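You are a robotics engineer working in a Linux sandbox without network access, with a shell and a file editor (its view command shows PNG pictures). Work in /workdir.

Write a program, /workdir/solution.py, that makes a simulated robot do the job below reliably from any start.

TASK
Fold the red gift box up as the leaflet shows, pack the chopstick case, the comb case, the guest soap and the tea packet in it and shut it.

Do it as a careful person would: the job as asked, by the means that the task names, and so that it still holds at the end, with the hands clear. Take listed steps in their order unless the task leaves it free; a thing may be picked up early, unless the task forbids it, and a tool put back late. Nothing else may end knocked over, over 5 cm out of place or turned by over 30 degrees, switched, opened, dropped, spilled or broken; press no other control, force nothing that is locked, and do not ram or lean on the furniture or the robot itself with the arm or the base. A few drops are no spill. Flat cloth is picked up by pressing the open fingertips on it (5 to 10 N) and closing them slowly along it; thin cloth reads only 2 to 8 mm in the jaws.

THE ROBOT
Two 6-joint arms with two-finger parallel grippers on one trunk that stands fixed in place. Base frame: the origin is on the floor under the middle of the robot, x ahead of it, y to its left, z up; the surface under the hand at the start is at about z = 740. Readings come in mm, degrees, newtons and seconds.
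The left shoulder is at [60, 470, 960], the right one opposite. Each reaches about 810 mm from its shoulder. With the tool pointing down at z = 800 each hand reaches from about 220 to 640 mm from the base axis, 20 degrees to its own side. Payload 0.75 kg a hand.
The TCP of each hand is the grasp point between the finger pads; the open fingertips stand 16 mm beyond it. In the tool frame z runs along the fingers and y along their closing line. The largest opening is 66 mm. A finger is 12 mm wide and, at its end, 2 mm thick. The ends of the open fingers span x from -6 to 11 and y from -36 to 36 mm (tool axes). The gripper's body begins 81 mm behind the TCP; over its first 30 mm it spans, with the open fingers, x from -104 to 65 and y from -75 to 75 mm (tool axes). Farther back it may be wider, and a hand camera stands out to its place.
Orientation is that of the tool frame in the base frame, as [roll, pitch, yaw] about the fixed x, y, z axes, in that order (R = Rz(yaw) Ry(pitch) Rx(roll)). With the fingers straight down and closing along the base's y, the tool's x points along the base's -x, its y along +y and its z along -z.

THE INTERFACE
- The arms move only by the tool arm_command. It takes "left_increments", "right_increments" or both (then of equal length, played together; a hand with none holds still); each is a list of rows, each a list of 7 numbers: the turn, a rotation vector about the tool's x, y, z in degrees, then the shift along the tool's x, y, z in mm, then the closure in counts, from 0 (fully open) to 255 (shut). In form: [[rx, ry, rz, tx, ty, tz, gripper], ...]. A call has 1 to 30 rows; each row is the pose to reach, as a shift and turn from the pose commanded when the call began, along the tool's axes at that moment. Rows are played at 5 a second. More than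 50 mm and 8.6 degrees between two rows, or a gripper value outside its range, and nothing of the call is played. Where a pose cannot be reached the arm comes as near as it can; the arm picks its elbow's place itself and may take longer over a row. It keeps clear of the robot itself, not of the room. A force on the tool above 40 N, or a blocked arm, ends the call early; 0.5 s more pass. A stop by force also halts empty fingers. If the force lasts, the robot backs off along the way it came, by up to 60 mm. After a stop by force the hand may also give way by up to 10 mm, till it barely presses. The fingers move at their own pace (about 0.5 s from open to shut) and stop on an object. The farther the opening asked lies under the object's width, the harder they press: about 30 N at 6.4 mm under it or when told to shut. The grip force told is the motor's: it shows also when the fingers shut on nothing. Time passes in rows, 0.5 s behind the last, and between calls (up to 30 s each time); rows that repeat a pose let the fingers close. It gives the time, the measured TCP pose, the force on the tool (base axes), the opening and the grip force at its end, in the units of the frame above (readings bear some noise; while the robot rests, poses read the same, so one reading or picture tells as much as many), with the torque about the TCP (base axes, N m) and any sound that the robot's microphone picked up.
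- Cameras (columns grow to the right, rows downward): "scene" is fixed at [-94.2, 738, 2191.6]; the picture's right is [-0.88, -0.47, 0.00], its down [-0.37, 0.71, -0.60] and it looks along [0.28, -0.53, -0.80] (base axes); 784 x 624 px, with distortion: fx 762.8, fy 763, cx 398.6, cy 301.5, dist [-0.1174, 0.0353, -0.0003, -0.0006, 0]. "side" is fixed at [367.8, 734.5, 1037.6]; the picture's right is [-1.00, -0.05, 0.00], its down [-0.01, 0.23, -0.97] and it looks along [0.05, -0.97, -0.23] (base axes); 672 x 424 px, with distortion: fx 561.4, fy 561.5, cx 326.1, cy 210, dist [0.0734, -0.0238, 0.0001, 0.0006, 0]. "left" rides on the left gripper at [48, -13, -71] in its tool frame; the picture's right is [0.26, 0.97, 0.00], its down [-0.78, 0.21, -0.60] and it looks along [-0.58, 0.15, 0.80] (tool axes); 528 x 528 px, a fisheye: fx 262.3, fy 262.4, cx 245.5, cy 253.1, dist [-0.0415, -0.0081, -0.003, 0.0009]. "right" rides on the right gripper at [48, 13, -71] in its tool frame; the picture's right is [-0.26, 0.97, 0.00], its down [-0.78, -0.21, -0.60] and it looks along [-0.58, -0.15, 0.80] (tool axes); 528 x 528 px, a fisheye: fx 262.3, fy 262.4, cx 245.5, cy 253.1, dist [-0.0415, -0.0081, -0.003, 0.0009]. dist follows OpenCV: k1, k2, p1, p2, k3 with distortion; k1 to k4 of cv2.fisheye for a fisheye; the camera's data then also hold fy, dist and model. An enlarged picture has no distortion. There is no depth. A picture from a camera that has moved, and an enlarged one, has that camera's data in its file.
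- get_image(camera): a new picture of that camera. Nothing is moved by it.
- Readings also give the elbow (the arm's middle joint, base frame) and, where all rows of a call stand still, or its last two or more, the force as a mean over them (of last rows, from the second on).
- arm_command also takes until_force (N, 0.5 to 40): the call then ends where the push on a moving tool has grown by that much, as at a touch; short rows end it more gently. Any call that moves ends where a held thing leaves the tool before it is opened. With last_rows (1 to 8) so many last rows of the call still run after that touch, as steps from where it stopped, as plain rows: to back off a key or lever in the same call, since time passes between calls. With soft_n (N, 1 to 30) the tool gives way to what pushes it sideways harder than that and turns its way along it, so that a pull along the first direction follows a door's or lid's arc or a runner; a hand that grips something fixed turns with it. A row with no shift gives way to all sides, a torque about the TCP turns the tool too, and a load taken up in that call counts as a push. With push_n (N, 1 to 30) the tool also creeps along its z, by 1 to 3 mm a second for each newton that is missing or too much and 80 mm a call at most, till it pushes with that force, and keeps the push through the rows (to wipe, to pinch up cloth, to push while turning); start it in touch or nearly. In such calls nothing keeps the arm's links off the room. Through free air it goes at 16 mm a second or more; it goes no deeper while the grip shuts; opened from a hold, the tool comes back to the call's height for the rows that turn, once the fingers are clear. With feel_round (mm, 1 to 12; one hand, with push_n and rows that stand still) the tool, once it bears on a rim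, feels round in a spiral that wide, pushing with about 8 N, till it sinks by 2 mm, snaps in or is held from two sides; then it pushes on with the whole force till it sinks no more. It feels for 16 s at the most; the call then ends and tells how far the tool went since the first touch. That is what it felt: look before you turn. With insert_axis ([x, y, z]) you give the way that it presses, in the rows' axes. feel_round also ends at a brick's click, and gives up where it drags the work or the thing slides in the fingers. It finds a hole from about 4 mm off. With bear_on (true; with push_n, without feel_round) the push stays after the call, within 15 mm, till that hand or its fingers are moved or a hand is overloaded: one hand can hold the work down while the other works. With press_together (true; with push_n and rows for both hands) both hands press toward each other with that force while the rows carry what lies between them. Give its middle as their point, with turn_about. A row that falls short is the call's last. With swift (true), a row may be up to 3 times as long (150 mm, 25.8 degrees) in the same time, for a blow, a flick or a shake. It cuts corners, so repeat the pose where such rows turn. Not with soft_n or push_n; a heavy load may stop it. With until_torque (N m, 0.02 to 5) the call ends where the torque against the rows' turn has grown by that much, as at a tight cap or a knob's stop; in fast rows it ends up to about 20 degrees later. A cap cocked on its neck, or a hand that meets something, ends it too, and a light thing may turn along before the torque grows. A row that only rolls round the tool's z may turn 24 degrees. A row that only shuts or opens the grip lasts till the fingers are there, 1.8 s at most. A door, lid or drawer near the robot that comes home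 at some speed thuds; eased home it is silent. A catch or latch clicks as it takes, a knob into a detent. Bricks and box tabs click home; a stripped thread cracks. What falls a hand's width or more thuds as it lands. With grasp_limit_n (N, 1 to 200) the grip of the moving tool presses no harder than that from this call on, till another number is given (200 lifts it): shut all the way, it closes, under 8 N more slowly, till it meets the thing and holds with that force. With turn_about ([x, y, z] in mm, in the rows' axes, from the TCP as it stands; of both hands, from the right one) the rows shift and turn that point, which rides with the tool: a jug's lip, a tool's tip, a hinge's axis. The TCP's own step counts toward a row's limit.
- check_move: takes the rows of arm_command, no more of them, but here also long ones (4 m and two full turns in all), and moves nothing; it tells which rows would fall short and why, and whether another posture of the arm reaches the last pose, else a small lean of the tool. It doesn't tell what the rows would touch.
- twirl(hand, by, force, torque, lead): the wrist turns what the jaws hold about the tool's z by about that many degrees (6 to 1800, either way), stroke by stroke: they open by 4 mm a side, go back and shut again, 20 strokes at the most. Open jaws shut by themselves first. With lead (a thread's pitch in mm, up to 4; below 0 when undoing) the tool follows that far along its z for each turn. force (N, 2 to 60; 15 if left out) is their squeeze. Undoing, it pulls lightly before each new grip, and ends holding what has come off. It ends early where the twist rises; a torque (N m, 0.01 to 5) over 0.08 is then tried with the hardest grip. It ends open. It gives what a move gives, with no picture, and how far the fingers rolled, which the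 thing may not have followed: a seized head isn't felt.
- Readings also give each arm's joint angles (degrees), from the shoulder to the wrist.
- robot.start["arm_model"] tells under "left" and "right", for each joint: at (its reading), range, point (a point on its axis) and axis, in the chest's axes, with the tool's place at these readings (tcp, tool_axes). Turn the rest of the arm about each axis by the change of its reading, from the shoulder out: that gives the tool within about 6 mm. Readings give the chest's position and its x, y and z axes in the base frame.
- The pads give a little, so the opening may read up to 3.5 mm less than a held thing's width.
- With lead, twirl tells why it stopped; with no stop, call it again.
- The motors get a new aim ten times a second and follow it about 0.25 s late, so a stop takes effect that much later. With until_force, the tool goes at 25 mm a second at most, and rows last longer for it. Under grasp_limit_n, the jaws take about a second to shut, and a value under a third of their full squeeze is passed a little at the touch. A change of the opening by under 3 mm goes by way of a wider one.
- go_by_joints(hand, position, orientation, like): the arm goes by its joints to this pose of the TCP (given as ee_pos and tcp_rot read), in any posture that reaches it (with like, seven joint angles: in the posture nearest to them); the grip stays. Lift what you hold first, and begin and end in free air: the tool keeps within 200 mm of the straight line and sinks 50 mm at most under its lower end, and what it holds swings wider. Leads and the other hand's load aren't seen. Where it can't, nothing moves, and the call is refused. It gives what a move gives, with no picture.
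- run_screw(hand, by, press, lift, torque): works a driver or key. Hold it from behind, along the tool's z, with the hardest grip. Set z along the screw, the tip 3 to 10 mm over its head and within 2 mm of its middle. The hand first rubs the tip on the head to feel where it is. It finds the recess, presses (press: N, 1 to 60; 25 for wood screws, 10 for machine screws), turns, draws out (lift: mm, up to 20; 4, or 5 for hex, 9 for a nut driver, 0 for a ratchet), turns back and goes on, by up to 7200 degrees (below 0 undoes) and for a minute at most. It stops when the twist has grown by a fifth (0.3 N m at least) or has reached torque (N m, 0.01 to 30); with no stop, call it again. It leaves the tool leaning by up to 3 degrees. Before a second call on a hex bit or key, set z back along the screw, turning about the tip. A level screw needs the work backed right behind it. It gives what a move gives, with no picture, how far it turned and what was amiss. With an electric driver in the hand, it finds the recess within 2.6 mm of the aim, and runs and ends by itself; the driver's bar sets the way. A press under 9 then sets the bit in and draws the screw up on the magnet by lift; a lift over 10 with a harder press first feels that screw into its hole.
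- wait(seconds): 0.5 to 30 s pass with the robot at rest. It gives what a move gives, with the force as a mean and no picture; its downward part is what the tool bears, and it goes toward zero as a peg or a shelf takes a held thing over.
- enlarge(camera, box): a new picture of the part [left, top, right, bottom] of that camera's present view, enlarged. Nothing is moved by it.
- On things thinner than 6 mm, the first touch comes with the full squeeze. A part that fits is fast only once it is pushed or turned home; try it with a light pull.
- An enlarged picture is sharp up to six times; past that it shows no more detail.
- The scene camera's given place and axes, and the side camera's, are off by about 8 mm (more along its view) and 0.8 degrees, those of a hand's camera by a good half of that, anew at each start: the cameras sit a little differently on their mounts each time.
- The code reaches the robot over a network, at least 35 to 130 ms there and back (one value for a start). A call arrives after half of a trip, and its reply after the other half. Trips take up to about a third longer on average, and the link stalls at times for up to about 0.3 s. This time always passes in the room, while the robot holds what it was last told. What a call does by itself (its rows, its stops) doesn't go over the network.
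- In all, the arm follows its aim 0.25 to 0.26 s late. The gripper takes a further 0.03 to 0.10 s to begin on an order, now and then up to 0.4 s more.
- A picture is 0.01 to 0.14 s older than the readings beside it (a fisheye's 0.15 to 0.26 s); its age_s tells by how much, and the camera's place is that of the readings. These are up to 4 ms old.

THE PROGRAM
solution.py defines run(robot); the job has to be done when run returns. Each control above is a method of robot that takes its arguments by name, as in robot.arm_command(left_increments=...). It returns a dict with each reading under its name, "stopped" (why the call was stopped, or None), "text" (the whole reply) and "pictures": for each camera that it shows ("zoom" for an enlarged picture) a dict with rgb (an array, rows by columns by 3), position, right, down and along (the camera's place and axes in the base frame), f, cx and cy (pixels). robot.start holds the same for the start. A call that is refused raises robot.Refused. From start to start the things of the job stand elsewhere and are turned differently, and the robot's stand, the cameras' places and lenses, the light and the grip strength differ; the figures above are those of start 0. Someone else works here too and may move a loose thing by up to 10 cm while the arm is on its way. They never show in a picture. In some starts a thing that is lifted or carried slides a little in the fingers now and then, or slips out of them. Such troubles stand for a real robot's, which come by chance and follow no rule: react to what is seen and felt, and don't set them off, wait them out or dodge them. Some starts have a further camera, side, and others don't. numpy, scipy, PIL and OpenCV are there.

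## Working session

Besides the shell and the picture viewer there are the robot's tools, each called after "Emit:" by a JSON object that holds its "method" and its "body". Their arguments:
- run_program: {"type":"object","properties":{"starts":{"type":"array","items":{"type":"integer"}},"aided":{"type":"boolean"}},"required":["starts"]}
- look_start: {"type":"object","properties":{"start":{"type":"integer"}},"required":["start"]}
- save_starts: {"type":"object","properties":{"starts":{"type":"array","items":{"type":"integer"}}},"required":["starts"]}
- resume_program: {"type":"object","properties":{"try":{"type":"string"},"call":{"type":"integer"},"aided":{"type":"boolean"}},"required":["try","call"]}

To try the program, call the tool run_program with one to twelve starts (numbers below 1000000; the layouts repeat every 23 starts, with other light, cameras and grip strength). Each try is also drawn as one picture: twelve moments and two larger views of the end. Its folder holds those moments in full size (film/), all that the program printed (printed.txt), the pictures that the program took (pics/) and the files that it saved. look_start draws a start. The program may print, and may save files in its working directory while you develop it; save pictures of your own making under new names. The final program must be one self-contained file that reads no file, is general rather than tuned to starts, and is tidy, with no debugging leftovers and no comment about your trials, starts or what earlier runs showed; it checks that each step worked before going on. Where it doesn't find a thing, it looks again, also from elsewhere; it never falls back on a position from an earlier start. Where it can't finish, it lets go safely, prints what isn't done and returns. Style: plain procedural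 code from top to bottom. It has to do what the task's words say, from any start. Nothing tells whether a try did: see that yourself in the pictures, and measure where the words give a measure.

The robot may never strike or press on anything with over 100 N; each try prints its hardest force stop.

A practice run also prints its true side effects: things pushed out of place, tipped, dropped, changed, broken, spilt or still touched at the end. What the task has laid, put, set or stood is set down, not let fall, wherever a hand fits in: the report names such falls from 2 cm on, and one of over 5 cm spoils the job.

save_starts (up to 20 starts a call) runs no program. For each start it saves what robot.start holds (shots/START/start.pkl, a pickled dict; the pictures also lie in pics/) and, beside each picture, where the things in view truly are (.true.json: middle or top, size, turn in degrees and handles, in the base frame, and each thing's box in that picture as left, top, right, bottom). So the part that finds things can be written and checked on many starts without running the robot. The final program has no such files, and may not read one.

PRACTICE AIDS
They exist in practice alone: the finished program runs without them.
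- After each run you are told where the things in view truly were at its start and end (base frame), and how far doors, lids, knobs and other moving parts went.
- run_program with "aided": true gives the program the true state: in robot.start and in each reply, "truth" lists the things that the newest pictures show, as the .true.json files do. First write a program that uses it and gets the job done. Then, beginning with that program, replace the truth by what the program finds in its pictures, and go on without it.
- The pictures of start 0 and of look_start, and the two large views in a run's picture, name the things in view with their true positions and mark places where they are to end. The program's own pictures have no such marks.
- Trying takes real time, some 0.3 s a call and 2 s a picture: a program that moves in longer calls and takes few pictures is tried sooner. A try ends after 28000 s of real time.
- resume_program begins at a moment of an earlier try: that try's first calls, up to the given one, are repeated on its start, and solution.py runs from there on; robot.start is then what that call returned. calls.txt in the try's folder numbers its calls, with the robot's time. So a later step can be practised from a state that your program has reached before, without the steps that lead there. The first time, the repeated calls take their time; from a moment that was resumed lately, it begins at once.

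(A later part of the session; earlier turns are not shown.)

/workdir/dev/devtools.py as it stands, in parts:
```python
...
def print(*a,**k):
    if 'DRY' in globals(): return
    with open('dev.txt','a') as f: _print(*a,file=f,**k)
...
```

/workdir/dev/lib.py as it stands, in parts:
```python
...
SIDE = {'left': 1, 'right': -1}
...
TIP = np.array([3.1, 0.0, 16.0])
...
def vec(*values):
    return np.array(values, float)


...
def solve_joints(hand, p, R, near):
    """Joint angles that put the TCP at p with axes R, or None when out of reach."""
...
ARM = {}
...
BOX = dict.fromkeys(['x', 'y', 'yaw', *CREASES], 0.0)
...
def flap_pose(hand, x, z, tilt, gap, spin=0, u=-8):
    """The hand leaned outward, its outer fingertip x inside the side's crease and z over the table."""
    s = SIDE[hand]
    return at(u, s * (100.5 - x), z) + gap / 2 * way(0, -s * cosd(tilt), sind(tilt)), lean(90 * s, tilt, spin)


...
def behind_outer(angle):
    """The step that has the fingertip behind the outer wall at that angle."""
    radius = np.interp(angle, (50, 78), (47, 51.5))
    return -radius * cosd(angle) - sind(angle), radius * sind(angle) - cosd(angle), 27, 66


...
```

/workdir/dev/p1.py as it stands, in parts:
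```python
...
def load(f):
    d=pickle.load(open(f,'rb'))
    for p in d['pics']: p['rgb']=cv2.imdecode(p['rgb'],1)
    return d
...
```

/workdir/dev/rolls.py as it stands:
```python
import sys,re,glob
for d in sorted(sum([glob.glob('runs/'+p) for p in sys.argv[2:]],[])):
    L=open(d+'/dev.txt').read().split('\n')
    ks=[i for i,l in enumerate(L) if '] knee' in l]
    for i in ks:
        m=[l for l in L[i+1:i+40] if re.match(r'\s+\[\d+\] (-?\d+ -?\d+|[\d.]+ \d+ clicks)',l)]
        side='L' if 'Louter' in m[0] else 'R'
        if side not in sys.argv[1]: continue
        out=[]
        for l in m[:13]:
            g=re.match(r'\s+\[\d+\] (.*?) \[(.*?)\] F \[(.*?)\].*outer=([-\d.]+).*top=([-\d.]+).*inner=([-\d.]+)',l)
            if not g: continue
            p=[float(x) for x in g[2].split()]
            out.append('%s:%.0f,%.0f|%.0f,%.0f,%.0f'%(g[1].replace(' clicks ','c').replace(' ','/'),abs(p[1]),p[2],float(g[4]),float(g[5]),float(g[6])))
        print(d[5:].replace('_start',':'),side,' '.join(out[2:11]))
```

View /workdir/pics/v.png

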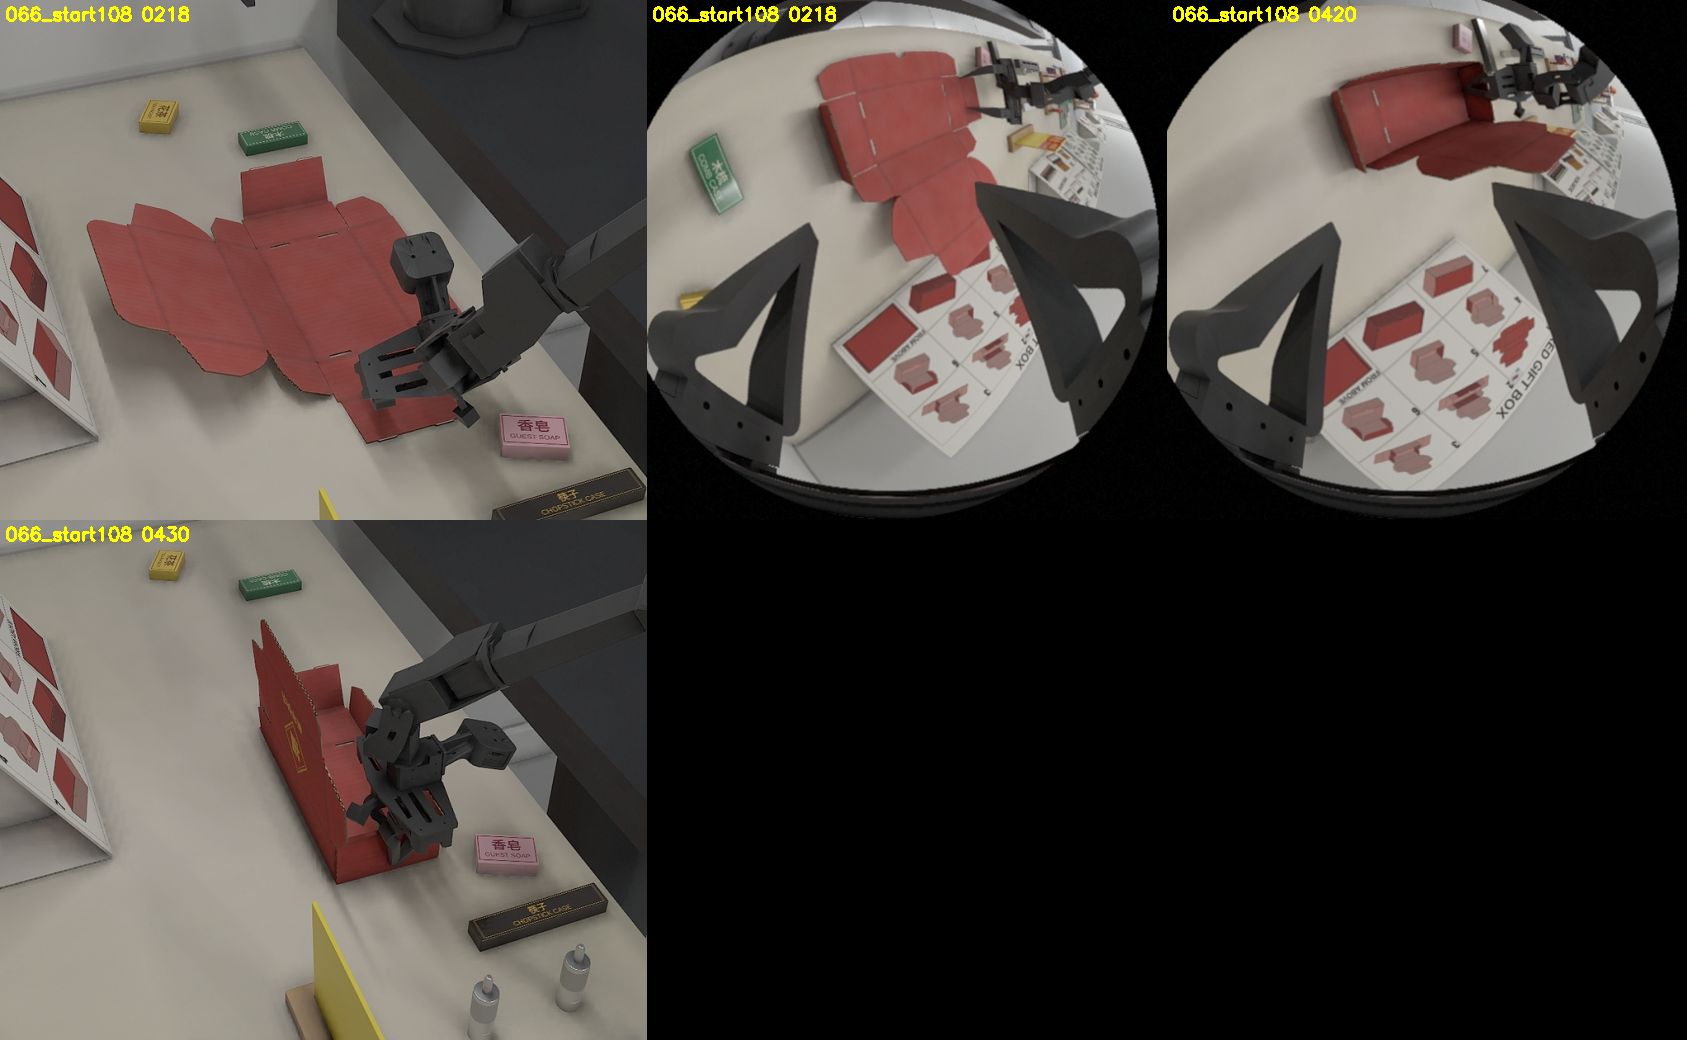

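```bash
cd /workdir && python3 dev/rolls.py R '066*' | cut -c1-200; python3 dev/rolls.py L '066*' | cut -c1-200; sed -n '/CHECKPOINT fold_right_ears/,$p' runs/066_start98/dev.txt | grep -v "^  File\|^    " | cut -c1-190 | tail -32; grep -l "slipped" runs/*/printed.txt runs/*/dev.txt 2>/dev/null
```

```text
066:100 R -39/26:112,39|37,72,7 -30/35:106,47|47,72,7 -21/44:96,57|60,72,7 -11/50:86,64|73,72,7 -1/51:78,68|88,72,7 -3/50:85,63|87,72,7 -1/38:81,50|88,84,8 -1/27:82,34|90,102,17 -1/17:87,19|90,103,44
066:101 R -39/26:113,40|36,69,8 -30/35:108,46|44,69,8 -21/44:97,55|58,69,8 -11/50:86,65|74,69,7 -1/51:77,66|87,69,7 -3/50:84,62|87,69,7 -1/38:80,51|88,82,8 -1/27:82,36|90,97,19 -1/17:87,21|90,98,48
066:102 R -39/26:114,38|34,70,8 -30/35:107,47|45,70,8 -21/44:96,56|59,70,8 -11/50:86,64|72,70,8 -1/51:77,67|88,70,8 -3/50:84,62|87,70,8 -1/38:80,50|89,83,9 -1/27:83,35|90,101,17 -1/17:86,22|90,101,44
066:103 R -39/26:113,38|34,71,7 -30/35:106,47|45,71,7 -21/44:97,55|57,71,7 -11/50:86,64|72,71,7 -1/51:77,66|86,71,7
066:110 R -39/26:112,38|37,71,7 -30/35:106,46|46,71,7 -21/44:96,56|58,71,7 -11/50:86,64|73,71,7 -1/51:76,68|89,71,7
066:81 R -39/26:115,37|32,72,6 -30/35:107,47|45,72,6 -21/44:95,57|59,72,6 -11/50:86,62|71,72,6 -1/51:75,66|88,72,6 -3/50:83,63|87,72,6 -1/38:80,48|86,86,7 -1/27:83,36|88,99,18 -1/17:86,20|89,99,48
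066:82 R -39/26:114,38|32,71,8 -30/35:106,45|43,71,8 -21/44:96,55|57,71,8 -11/50:86,63|70,71,8 -1/51:78,66|85,71,8
066:84 R -39/26:113,41|36,70,8 -30/35:106,47|45,70,8 -21/44:97,57|58,70,8 -11/50:87,64|71,70,8 -1/51:76,68|88,70,8 -3/50:84,64|87,70,8 -1/38:80,49|88,83,9 -1/27:82,35|90,101,16 -1/17:86,21|90,103,43
066:93 R -39/26:113,38|36,71,7 -30/35:108,45|44,71,7 -21/44:97,55|59,71,7 -11/50:87,64|73,71,7 -1/51:76,67|90,71,7 -3/50:83,62|88,71,7 -1/38:80,50|89,83,8 -1/27:82,35|90,97,20 -1/17:86,22|90,97,48
066:98 R -39/26:114,38|30,70,8 -30/35:107,46|42,70,8 -21/44:95,58|57,70,8 -11/50:86,65|68,70,8 -1/51:81,65|79,65,8
066:99 R -39/26:112,38|36,70,8 -30/35:106,47|46,70,8 -21/44:96,56|59,70,8 -11/50:85,64|74,70,8 -1/51:76,66|88,70,8
066:100 L -39/26:111,39|37,71,7 -30/35:103,48|50,71,7 -21/44:94,58|63,71,7 -11/50:84,63|76,71,7 -1/51:76,66|89,71,7 -3/50:83,64|88,71,7 -1/38:79,48|90,82,10 -1/27:82,35|90,92,25 -1/17:87,20|90,99,49
066:101 L -39/26:111,40|38,72,6 -30/35:104,49|50,72,6 -21/44:97,57|61,72,6 -11/50:86,62|74,71,6 -1/51:76,69|89,71,6 -3/50:83,65|88,70,6 -1/38:80,48|90,81,10 -1/27:82,35|91,88,29 -1/17:88,21|91,91,56
066:102 L -39/26:112,39|37,73,6 -30/35:103,50|52,73,6 -21/44:94,58|63,73,6 -11/50:85,64|76,72,6 -1/51:77,67|88,72,6 -3/50:83,63|88,71,6 -1/38:80,49|90,82,10 -1/27:82,36|90,89,27 -1/17:87,21|90,94,52
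066:103 L -39/26:112,39|37,72,6 -30/35:104,48|49,72,6 -21/44:95,58|62,72,6 -11/50:85,63|76,72,6 -1/51:77,67|88,72,6 -3/50:84,63|88,69,6 -1/38:79,51|90,71,17 -1/27:80,41|92,60,49 -1/17:87,21|89,64,84
066:108 L -39/26:111,39|37,71,7 -30/35:104,47|48,71,7 -21/44:96,57|62,71,7 -11/50:86,62|74,71,7 -1/51:77,67|87,70,7 -3/50:84,64|87,70,7 -1/38:80,49|89,82,11 -1/27:82,35|91,88,31 -1/17:87,20|90,92,55
066:110 L -39/26:110,40|38,72,5 -30/35:104,47|48,72,5 -21/44:94,58|62,72,5 -11/50:85,63|75,72,5 -1/51:76,68|88,71,5 -3/50:83,63|88,69,5 -1/38:80,49|88,81,12 -1/27:82,34|90,83,37 -1/17:86,21|90,90,57
066:81 L -39/26:111,41|40,70,6 -30/35:104,50|51,70,6 -21/44:95,58|63,70,6 -11/50:85,65|76,70,6 -1/51:76,70|89,70,6 -3/50:84,65|88,69,6 -1/38:81,50|88,81,10 -1/27:83,36|91,79,38 -1/17:87,22|90,89,56
066:82 L -39/26:112,38|36,72,6 -30/35:104,48|49,72,6 -21/44:95,57|62,72,6 -11/50:86,63|74,72,6 -1/51:76,66|89,72,6 -3/50:84,62|87,71,6 -1/38:80,48|88,83,11 -1/27:82,35|91,90,29 -1/17:88,21|90,97,49
066:84 L -39/26:113,38|36,72,7 -30/35:105,48|49,72,7 -21/44:95,58|62,72,7 -11/50:86,64|75,72,7 -1/51:78,67|86,72,7 -3/50:85,63|86,70,7 -1/38:80,50|88,81,10 -1/27:82,35|91,90,27 -1/17:87,21|90,101,44
066:93 L -39/26:111,40|38,70,6 -30/35:108,45|45,70,6 -21/44:98,56|59,70,6 -11/50:88,63|71,70,6 -1/51:76,70|90,70,6 -3/50:82,66|90,69,6 -1/38:81,49|87,82,12 -1/27:83,33|90,84,37 -1/17:88,20|90,90,60
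066:98 L -39/26:113,38|35,72,5 -30/35:103,49|51,72,5 -21/44:95,57|62,72,5 -11/50:84,64|77,72,5 -1/51:78,67|87,72,5 -3/50:84,63|88,70,5 -1/38:80,50|89,80,11 -1/27:82,36|91,83,34 -1/17:88,20|90,92,57
066:99 L -39/26:112,39|37,72,6 -30/35:103,48|50,72,6 -21/44:94,58|63,72,6 -11/50:85,64|75,72,6 -1/51:76,67|88,72,6 -3/50:84,63|87,71,6 -1/38:79,49|90,82,9 -1/27:82,36|91,90,26 -1/17:86,21|90,95,52
  [376] over [ 39.3 -74.9  39.2] F [-3.7 -3.9  3.7] Rbackear=148.2 back=85.7 [412.0, 39.0, 743.0] -1.0 1 gap 0.1
  [379] out [  15.6 -175.9   88.4] F [ 6.   4.1 -4.7] Rbackear=86.3? back=85.7? [413.0, 40.0, 743.0] 0.0 1 gap 0.1
[383 684s] look right n615/710 [414.4  34.1  -0.9] err [ 2.4 -2.8 -0.6] front 86/86 back 86/86 Rbackear 85/?
  [387] over [-29.  -67.5  17.8] F [-5.9 -7.4  2.1] Rfrontear=148.0 front=85.7 [413.0, 41.0, 743.0] 0.0 1 gap 0.1
  [390] out [ -31.1 -146.1   85.8] F [ 6.2  6.7 -4.7] Rfrontear=87.9 front=85.7? [413.0, 42.0, 743.0] -1.0 1 gap 0.1
[394 718s] look right n624/715 [414.6  36.1  -1. ] err [ 2.6 -2.8  0.3] front 86/86 back 86/86 Rfrontear 85/88
CHECKPOINT lock_right_side 394
  [397] -124 10 [  -7.7 -191.7   17.1] F [1.1 0.6 3.9] Router=-0.6 Rtop=35.0 Rinner=7.0 [413.0, 43.0, 742.0] -1.0 1 gap 65.7
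  [398] -112 13 [  -6.3 -180.7   17.9] F [-6.7 -4.7  1.1] Router=-0.6 Rtop=35.0 Rinner=7.0 [413.0, 43.0, 742.0] -1.0 1 gap 65.7
  [399] -102 26 [  -8.6 -170.2   28.6] F [-0.3  1.3 -5.6] Router=-0.6 Rtop=35.0 Rinner=7.0 [413.0, 43.0, 742.0] -1.0 1 gap 65.7
  [400] -85 41 [  -6.4 -160.    42.7] F [ 0.9 -0.2 -6.2] Router=2.4 Rtop=43.7 Rinner=9.0 [413.0, 43.0, 742.0] -1.0 1 gap 55.7
  [401] -72 49 [  -6.2 -153.9   50.4] F [ 0.5 -0.5 -3.9] Router=4.6 Rtop=51.3 Rinner=11.7 [413.0, 43.0, 743.0] -1.0 1 gap 44.2
  [402] -57 51 [  -6.8 -140.8   54.7] F [-4.6 -5.5  2.2] Router=5.8 Rtop=65.6 Rinner=15.0 [413.0, 43.0, 742.0] -1.0 1 gap 40.2
  [403] -41 48 [  -6.7 -124.5   54.4] F [-5.8 -6.5  3.2] Router=6.0 Rtop=86.0 Rinner=17.9 [413.0, 43.0, 742.0] 0.0 1 gap 40.2
  [404] -31 34 [  -6.8 -115.4   43.7] F [ 0.7 -0.3  4. ] Router=1.1 Rtop=112.2 Rinner=18.4 [413.0, 43.0, 742.0] -1.0 1 gap 32.4
  [405] -27 26 [  -7.4 -115.4   34.7] F [1.4 0.8 3.6] Router=-2.1 Rtop=123.6 Rinner=17.9 [413.0, 43.0, 742.0] -1.0 0 gap 23.7
  [407] -34 38 [  -7.3 -122.7   40.6] F [ 1.1  0.5 -5.7] Router=3.2 Rtop=108.9 Rinner=13.1 [413.0, 43.0, 742.0] -1.0 0 gap 32.7
  [408] -56 43 [  -6.9 -148.3   43.9] F [-3.8 -5.   2.9] Router=1.4 Rtop=78.4 Rinner=9.4 [413.0, 43.0, 742.0] -1.0 1 gap 19.6
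  [409] shut [  -8.1 -157.9   42.3] F [ 9.1 10.2 -1.4] Router=0.4 Rtop=76.8 Rinner=9.4 [413.0, 44.0, 742.0] -1.0 1 gap 1.0
[413 749s] knee | ([413.0, 44.0, 743.0], -1.0, 1) back=86? front=86? Lbackear=90 Lfrontear=90 Linner=87 Louter=90 Ltop=93 Rbackear=86 Rfrontear=88 Rinner=8 Router=15 Rtop=70
  [414] -70 7 [  -9.6 -139.5   16.9] F [ 3.   4.5 -1.2] Router=14.6 Rtop=70.0 Rinner=8.1 [413.0, 44.0, 743.0] -1.0 1 gap 65.8
  [415] -54 7 [  -7.2 -125.2   20.4] F [-5.5 -4.6  3.7] Router=14.6 Rtop=70.0 Rinner=8.1 [414.0, 44.0, 742.0] -1.0 1 gap 65.8
  [416] -39 26 [  -5.6 -114.5   37.6] F [ 0.2 -0.7 -6. ] Router=29.6 Rtop=69.6 Rinner=8.1 [414.0, 45.0, 743.0] -1.0 1 gap 65.8
  [417] -30 35 [  -4.7 -106.9   46.4] F [ 0.4 -0.8 -6.4] Router=41.6 Rtop=69.5 Rinner=8.1 [414.0, 45.0, 743.0] -1.0 1 gap 65.8
  [418] -21 44 [ -3.9 -94.7  58.3] F [-1.6 -2.2 -4.8] Router=57.0 Rtop=69.5 Rinner=8.1 [414.0, 45.0, 744.0] -1.0 2 gap 65.8
  BOXMOVED 419 outer [414.0, 45.0, 744.0] -1.0 -> [414.0, 45.0, 745.0] -1.0 3
  [419] -11 50 [ -3.9 -86.3  64.6] F [-6.9 -7.5  0.7] Router=68.1 Rtop=69.5 Rinner=8.1 [414.0, 45.0, 745.0] -1.0 3 gap 65.8
  [420] -1 51 [ -4.7 -81.   65.2] F [ 7.6  4.1 -4.8] Router=79.1 Rtop=65.2 Rinner=8.0 [415.0, 45.0, 743.0] -1.0 1 gap 65.9
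Traceback (most recent call last):
<run_path>.Failed: the right hand cannot reach [405. -44. 804.]

[424 757s] failed | ([415.0, 45.0, 743.0], -1.0, 1) back=86? front=86? Lbackear=90 Lfrontear=90 Linner=86 Louter=90 Ltop=94 Rbackear=88 Rfrontear=88 Rinner=8 Router=79 Rtop=65
```

```bash
cd /workdir && for s in 81 84 93 100 101 102; do echo == $s $(grep -h "^variant" runs/066_start$s/dev.txt); sed -n '/CHECKPOINT close_box/,$p' runs/066_start$s/dev.txt | grep -E '\] (steer|press|look)|NOT DONE' | sed -E 's/\[[0-9]+\] //; s/F \[[^]]*\] //; s/(L|R)wing=[-0-9.?]* //g; s/front=[-0-9.?]* //' | cut -c1-120; done
```

```text
== 81 variant 0
[620 1104s] look left n856/982 [345.6 -26.8  -0.4] err [ 1.3 -0.8  0.2] back 86/? Lbackear 82/90
  steer 93 46 [ 64.1   9.3 168.3] lid=1.1 tuck=50.4 back=85.5 [342.0, -33.0, 741.0] -1.0 0 gap 41.6
  steer 82 58 [ 40.5  10.9 161.3] lid=12.2 tuck=62.5 back=85.6 [342.0, -33.0, 741.0] -1.0 0 gap 41.7
  steer 74 74 [ 24.    9.5 154.3] lid=20.0 tuck=76.0 back=85.6 [342.0, -33.0, 741.0] -1.0 0 gap 41.6
  steer 66 88 [  9.5   9.1 142.3] lid=29.5 tuck=87.7 back=85.6 [342.0, -33.0, 741.0] -1.0 0 gap 41.7
  steer 60 98 [  5.3   9.3 130.1] lid=33.7 tuck=99.3 back=85.6 [342.0, -33.0, 741.0] -1.0 0 gap 46.2
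  steer 50 105 [ -7.1   8.  116.4] lid=45.2 tuck=101.2 back=85.7 [342.0, -34.0, 741.0] -1.0 0 gap 46.3
  steer 40 107 [-12.8   6.7 101.3] lid=52.9 tuck=106.7 back=85.9 [341.0, -34.0, 741.0] -1.0 0 gap 49.8
  steer 30 107 [-20.7   7.5  87.4] lid=63.7 tuck=104.2 back=85.9 [341.0, -33.0, 741.0] -1.0 0 gap 50.1
  steer 18 105 [-26.    7.7  69.4] lid=76.2 tuck=102.8 back=85.9 [342.0, -33.0, 741.0] -1.0 0 gap 50.6
  press 13 [-32.4   8.7  67. ] lid=81.1 tuck=92.3 back=85.9 [341.0, -32.0, 741.0] -1.0 0 gap 58.0
  press 7 [-38.1   8.8  65.7] lid=87.5 tuck=89.3 back=86.0 [339.0, -32.0, 741.0] -1.0 0 gap 66.0
  press -1 [-39.2   9.3  60.2] lid=96.2 tuck=82.8 back=86.0 [339.0, -31.0, 741.0] -1.0 0 gap 66.0
[646 1156s] pressed | ([339.0, -32.0, 741.0], -1.0, 0) back=86 Lbackear=90? Lfrontear=90 Linner=87 Louter=90? Ltop=93 li
[653 1166s] look right n817/978 [342.8 -25.4   0. ] err [ 1.6 -0.4  0.6] back 86/? lid 95/96
[658 1192s] look left n848/1021 [342.9 -25.4   0. ] err [ 1.6 -0.4  0.6] back 86/? lid 95/? Lbackear 82/90
== 84 variant 0
[634 1137s] look left n927/1073 [346.3 -27.6  -0.4] err [3.  0.3 0.2] back 86/? Lbackear 83/90
  steer 93 46 [ 64.    8.6 165.4] lid=0.7 tuck=51.0 back=85.8 [345.0, -28.0, 741.0] -1.0 0 gap 41.5
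  steer 82 58 [ 39.2  11.1 159.8] lid=12.9 tuck=65.1 back=85.8 [345.0, -28.0, 741.0] -1.0 0 gap 41.8
  steer 74 74 [ 23.1  10.8 152. ] lid=20.9 tuck=79.4 back=85.8 [345.0, -28.0, 741.0] -1.0 0 gap 41.8
  steer 66 88 [  8.9   9.7 141.7] lid=30.5 tuck=88.0 back=85.8 [345.0, -28.0, 741.0] -1.0 0 gap 41.8
  steer 60 98 [  5.8   8.8 130.7] lid=33.2 tuck=99.8 back=85.8 [345.0, -28.0, 741.0] -1.0 0 gap 46.2
  steer 50 105 [ -7.4   7.8 115.2] lid=45.5 tuck=102.4 back=85.9 [345.0, -29.0, 741.0] -1.0 0 gap 46.4
  steer 40 107 [-12.4   6.6 101.1] lid=53.5 tuck=104.9 back=85.9 [346.0, -30.0, 741.0] 0.0 0 gap 50.6
  steer 30 107 [-19.1   8.3  85.4] lid=63.8 tuck=108.3 back=86.2 [345.0, -28.0, 741.0] 0.0 0 gap 50.5
  steer 18 105 [-24.7   8.5  69.2] lid=75.5 tuck=105.4 back=86.2 [345.0, -28.0, 741.0] 0.0 0 gap 50.5
  press 13 [-31.7   8.6  68.3] lid=79.5 tuck=93.2 back=86.2 [344.0, -27.0, 741.0] 0.0 0 gap 58.4
  press 7 [-38.    9.6  65.3] lid=87.2 tuck=89.7 back=86.2 [343.0, -27.0, 741.0] 0.0 0 gap 66.3
  press -1 [-39.1   9.7  60.6] lid=95.9 tuck=83.0 back=86.2 [343.0, -27.0, 741.0] 0.0 0 gap 66.2
[660 1190s] pressed | ([343.0, -28.0, 741.0], 0.0, 0) back=86 Lbackear=90? Lfrontear=90 Linner=87 Louter=90? Ltop=93 lid
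[667 1199s] look right n753/926 [344.5 -27.    0.2] err [ 3.3  0.8 -0.2] back 87/? lid 91/96
[672 1225s] look left n811/980 [343.9 -27.2   0.1] err [ 2.7  0.7 -0.3] back 86/? lid 91/? Lbackear 83/90
== 93 variant 1
[633 1142s] look left n826/966 [344.  -30.6   0.2] err [2.9 1.1 0.2] back 86/?
  steer 94 46 [ 64.6   9.1 165.1] lid=1.3 tuck=47.7 back=85.0 [340.0, -31.0, 741.0] 0.0 0 gap 48.3
  steer 82 58 [ 40.2  11.4 157.8] lid=13.1 tuck=60.8 back=85.0 [340.0, -30.0, 741.0] 0.0 0 gap 48.1
  steer 74 74 [ 25.5  10.7 149.7] lid=20.7 tuck=76.6 back=85.1 [340.0, -30.0, 741.0] 0.0 0 gap 48.1
  steer 66 88 [ 11.1   8.6 140.2] lid=29.4 tuck=85.5 back=85.1 [340.0, -30.0, 741.0] 0.0 0 gap 48.2
  steer 60 98 [  2.9   8.8 129.4] lid=36.5 tuck=93.3 back=85.1 [340.0, -30.0, 741.0] 0.0 0 gap 48.2
  steer 50 105 [ -8.6   8.1 115.6] lid=47.2 tuck=97.3 back=85.2 [339.0, -30.0, 741.0] 0.0 0 gap 48.2
  steer 40 107 [-18.4   9.3  98.9] lid=59.1 tuck=98.9 back=85.2 [340.0, -30.0, 741.0] 0.0 0 gap 48.0
  steer 30 107 [-23.6   6.3  88.6] lid=66.3 tuck=98.9 back=85.2 [340.0, -30.0, 741.0] 0.0 0 gap 47.9
  steer 18 105 [-30.1   6.4  71. ] lid=78.0 tuck=95.4 back=85.2 [340.0, -30.0, 741.0] 0.0 0 gap 47.9
  press 13 [-32.8  12.5  65.2] lid=84.1 tuck=89.9 back=85.2 [338.0, -28.0, 741.0] 0.0 0 gap 57.4
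  press 7 [-40.   13.5  64.4] lid=88.7 tuck=87.7 back=85.2 [328.0, -28.0, 741.0] 1.0 0 gap 65.4
  press -1 [-40.2  13.4  61.3] lid=97.0 tuck=81.9 back=85.2 [328.0, -28.0, 741.0] 1.0 0 gap 65.6
[659 1194s] pressed | ([328.0, -28.0, 741.0], 1.0, 0) back=85 Lbackear=90? Lfrontear=89 Linner=90 Louter=90 Ltop=90 lid=
[666 1204s] look right n758/901 [332.1 -29.    1.3] err [2.9 0.6 0.2] back 86/85 lid 91/97
[671 1230s] look left n745/904 [332.2 -29.1   1.3] err [3.  0.5 0.2] back 85/? lid 91/?
== 100 variant 0
[654 1164s] look left n701/829 [346.4 -37.3  -0.5] err [2.2 0.5 0.6] back 86/? Lbackear 82/90
  steer 94 46 [ 62.3   8.6 166.2] lid=1.9 tuck=51.2 back=85.7 [346.0, -39.0, 741.0] -1.0 0 gap 42.4
  steer 82 58 [ 39.3  10.5 160.4] lid=12.8 tuck=64.3 back=85.7 [346.0, -39.0, 741.0] -1.0 0 gap 42.5
  steer 74 74 [ 23.8  10.3 152.1] lid=20.3 tuck=81.2 back=85.8 [346.0, -39.0, 741.0] -1.0 0 gap 41.7
  steer 66 88 [  8.7   9.  141.9] lid=29.5 tuck=89.7 back=85.8 [346.0, -39.0, 741.0] -1.0 0 gap 41.7
  steer 60 98 [  6.    8.6 129.7] lid=33.2 tuck=102.0 back=85.8 [346.0, -39.0, 741.0] -1.0 0 gap 46.2
  steer 50 105 [ -6.9   8.  115.8] lid=45.0 tuck=104.0 back=85.8 [346.0, -40.0, 741.0] -1.0 0 gap 46.2
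  steer 40 107 [-13.3   7.2 100.2] lid=54.2 tuck=106.2 back=85.9 [346.0, -40.0, 741.0] -1.0 0 gap 50.3
  steer 30 107 [-21.3   7.6  86.3] lid=65.2 tuck=103.5 back=85.9 [346.0, -39.0, 741.0] -1.0 0 gap 50.2
  steer 18 105 [-27.4   7.6  69.4] lid=77.2 tuck=100.2 back=85.9 [346.0, -39.0, 741.0] -1.0 0 gap 50.2
  press 13 [-31.9   7.7  66. ] lid=82.4 tuck=92.0 back=85.9 [346.0, -39.0, 741.0] -1.0 0 gap 58.0
  press 7 [-38.1   9.4  64.3] lid=89.3 tuck=88.3 back=85.9 [345.0, -38.0, 741.0] -1.0 0 gap 66.3
  press -1 [-39.1   9.   61. ] lid=96.2 tuck=82.7 back=85.9 [345.0, -38.0, 741.0] -1.0 0 gap 66.2
[680 1215s] pressed | ([345.0, -39.0, 741.0], -1.0, 0) back=86 Lbackear=90? Lfrontear=90 Linner=88 Louter=90? Ltop=92 li
[687 1224s] look right n784/932 [345.9 -36.7  -0.6] err [2.6 1.  0.5] back 86/? lid 90/96 tuck 75/83 Linner 98/88
[692 1250s] look left n704/851 [345.6 -36.7  -0.5] err [2.3 1.  0.6] back 86/? lid 92/? Lbackear 80/90
== 101 variant 0
[648 1162s] look left n685/790 [342.6 -38.    3. ] err [ 2.7 -2.4  0. ] back 86/?
  steer 94 46 [ 64.4   8.4 167.6] lid=1.6 tuck=50.6 back=85.1 [341.0, -41.0, 741.0] 3.0 0 gap 42.0
  steer 82 58 [ 40.4  10.7 161.3] lid=13.2 tuck=61.5 back=85.1 [341.0, -41.0, 741.0] 3.0 0 gap 42.3
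  steer 74 74 [ 23.6   9.6 153.4] lid=21.3 tuck=76.4 back=85.1 [341.0, -41.0, 741.0] 3.0 0 gap 42.1
  steer 66 88 [  9.6   9.1 142.8] lid=30.4 tuck=86.6 back=85.1 [341.0, -41.0, 741.0] 3.0 0 gap 42.0
  steer 60 98 [  4.8   9.2 128.1] lid=35.7 tuck=102.2 back=85.3 [341.0, -41.0, 741.0] 3.0 0 gap 44.9
  steer 50 105 [ -6.9   8.4 115.8] lid=45.8 tuck=102.9 back=85.3 [341.0, -41.0, 741.0] 3.0 0 gap 46.3
  steer 40 107 [-14.    8.4  99.8] lid=55.5 tuck=104.4 back=85.4 [340.0, -41.0, 741.0] 3.0 0 gap 50.0
  steer 30 107 [-21.7   7.5  86.1] lid=66.1 tuck=102.7 back=85.4 [340.0, -42.0, 741.0] 3.0 0 gap 50.0
  steer 18 105 [-26.7   7.5  67. ] lid=79.5 tuck=100.9 back=85.4 [341.0, -42.0, 741.0] 3.0 0 gap 49.8
  press 13 [-32.6   9.3  64.8] lid=83.9 tuck=90.4 back=85.4 [338.0, -41.0, 741.0] 3.0 0 gap 58.0
  press 7 [-37.2   9.5  64.2] lid=88.6 tuck=87.9 back=85.4 [331.0, -41.0, 741.0] 3.0 0 gap 65.8
  press -1 [-38.    9.6  61. ] lid=96.7 tuck=82.1 back=85.4 [331.0, -41.0, 741.0] 3.0 0 gap 65.5
[674 1214s] pressed | ([331.0, -41.0, 741.0], 3.0, 0) back=85 Lbackear=90? Lfrontear=89 Linner=89 Louter=90 Ltop=91 lid=
[681 1224s] look right n761/968 [332.9 -37.9   2.9] err [ 3.  -2.3 -0. ] back 85/? lid 95/97 tuck 75/82
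[686 1250s] look left n589/713 [333.3 -43.6   3. ] err [ 3.4 -8.   0. ] back 86/? lid 92/?
== 102 variant 1
[633 1110s] look left n764/898 [346.2 -30.7  -0.4] err [ 4.1 -1.5  0.6] back 86/?
  steer 94 46 [ 64.5  10.1 162.4] lid=0.7 tuck=50.5 back=85.5 [346.0, -27.0, 741.0] 0.0 0 gap 48.0
  steer 82 58 [ 40.8  11.  155.8] lid=13.5 tuck=66.4 back=85.5 [346.0, -27.0, 741.0] 0.0 0 gap 47.9
  steer 74 74 [ 25.4  10.4 148.6] lid=23.0 tuck=77.5 back=85.5 [346.0, -27.0, 741.0] 0.0 0 gap 48.4
  steer 66 88 [ 11.1   9.6 137. ] lid=33.5 tuck=86.6 back=85.5 [347.0, -27.0, 741.0] 0.0 0 gap 48.5
  steer 60 98 [  2.9   8.4 128.2] lid=40.8 tuck=92.2 back=85.5 [347.0, -28.0, 741.0] 0.0 0 gap 48.2
  steer 50 105 [ -8.9   6.7 113.1] lid=52.5 tuck=95.3 back=85.5 [348.0, -29.0, 741.0] 0.0 0 gap 48.9
  steer 40 107 [-18.6   6.7  97.6] lid=63.5 tuck=94.5 back=85.5 [348.0, -29.0, 741.0] 0.0 0 gap 48.8
  steer 30 107 [-26.1   5.3  87. ] lid=68.8 tuck=91.2 back=85.6 [348.0, -29.0, 741.0] 0.0 0 gap 48.8
  steer 18 105 [-29.8   7.3  67.3] lid=79.6 tuck=92.6 back=85.6 [348.0, -28.0, 741.0] 0.0 0 gap 48.7
  press 13 [-32.    8.7  65.8] lid=82.8 tuck=91.4 back=85.6 [346.0, -27.0, 741.0] 0.0 0 gap 58.0
  press 7 [-37.6   9.1  64.6] lid=88.8 tuck=88.3 back=85.6 [346.0, -27.0, 741.0] 1.0 0 gap 65.8
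  press -1 [-38.3   8.9  61. ] lid=96.6 tuck=82.3 back=85.6 [345.0, -27.0, 741.0] 1.0 0 gap 65.7
[659 1161s] pressed | ([345.0, -27.0, 741.0], 1.0, 0) back=86 Lbackear=90? Lfrontear=90 Linner=86 Louter=90? Ltop=94 lid
[666 1170s] look right n813/1016 [345.  -30.9   0.3] err [ 3.9 -1.8  0.2] back 86/? lid 90/97
[671 1196s] look left n775/921 [344.9 -30.8   0.3] err [ 3.8 -1.6  0.2] back 86/? lid 95/? Lbackear 80/90 Router 98/90
```

```bash
cd /workdir && cat > dev/v2.py <<'EOF'
from p1 import *
for hand in SIDE:
  for t in (27,31,33,35):
    Q=[]
    for r in sorted(glob.glob('/workdir/runs/06[456]_*')):
        try: d=pickle.load(open(r+'/cp_lock_%s_side.pkl'%hand,'rb'))
        except: continue
        ARM.update(d['ARM']); BOX.update(d['BOX']); BOX['y']+=3*(hand=='right')
        for ang in (90,99):
            x,z,_,_=behind_outer(ang)
            for st in ((x,z,t,66),(x-2,50,t,50)):
                p,R=flap_pose(hand,*st,180); a=ARM[hand]
                q=solve_joints(hand,p-R@TIP-a['shift'],R,vec(0,0,90,0,60,0)); Q.append(q-a['offset'])
    print(hand,t,np.min(Q,0),np.max(Q,0))
EOF
cd dev; python3 v2.py
```

```text
left 27 [-54.9  38.9  72.2 -34.3  36.7 135.1] [-48.7  44.4  82.6 -20.8  46.5 151.3]
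left 31 [-54.   37.7  76.3 -41.9  32.7 142.3] [-47.6  42.9  86.3 -27.7  42.8 158.8]
left 33 [-53.5  37.3  78.3 -46.1  31.  146.5] [-47.   42.2  88.1 -31.8  41.2 163.1]
left 35 [-53.1  36.9  80.1 -50.6  29.5 151.2] [-46.5  41.7  89.7 -36.2  39.8 167.7]
right 27 [  42.9   36.5   79.5   21.6   37.2 -158.5] [  47.3   40.9   88.    33.9   45.4 -149.2]
right 31 [  41.7   35.6   83.    29.    34.5 -166.3] [  46.2   39.7   91.1   41.9   42.3 -156.7]
right 33 [  41.1   35.3   84.7   33.1   33.5 -170.5] [  45.6   39.2   92.5   46.2   40.9 -160.9]
right 35 [  40.4   35.    86.2   37.5   32.7 -175.1] [  45.    38.8   93.9   50.8   39.9 -165.3]
```

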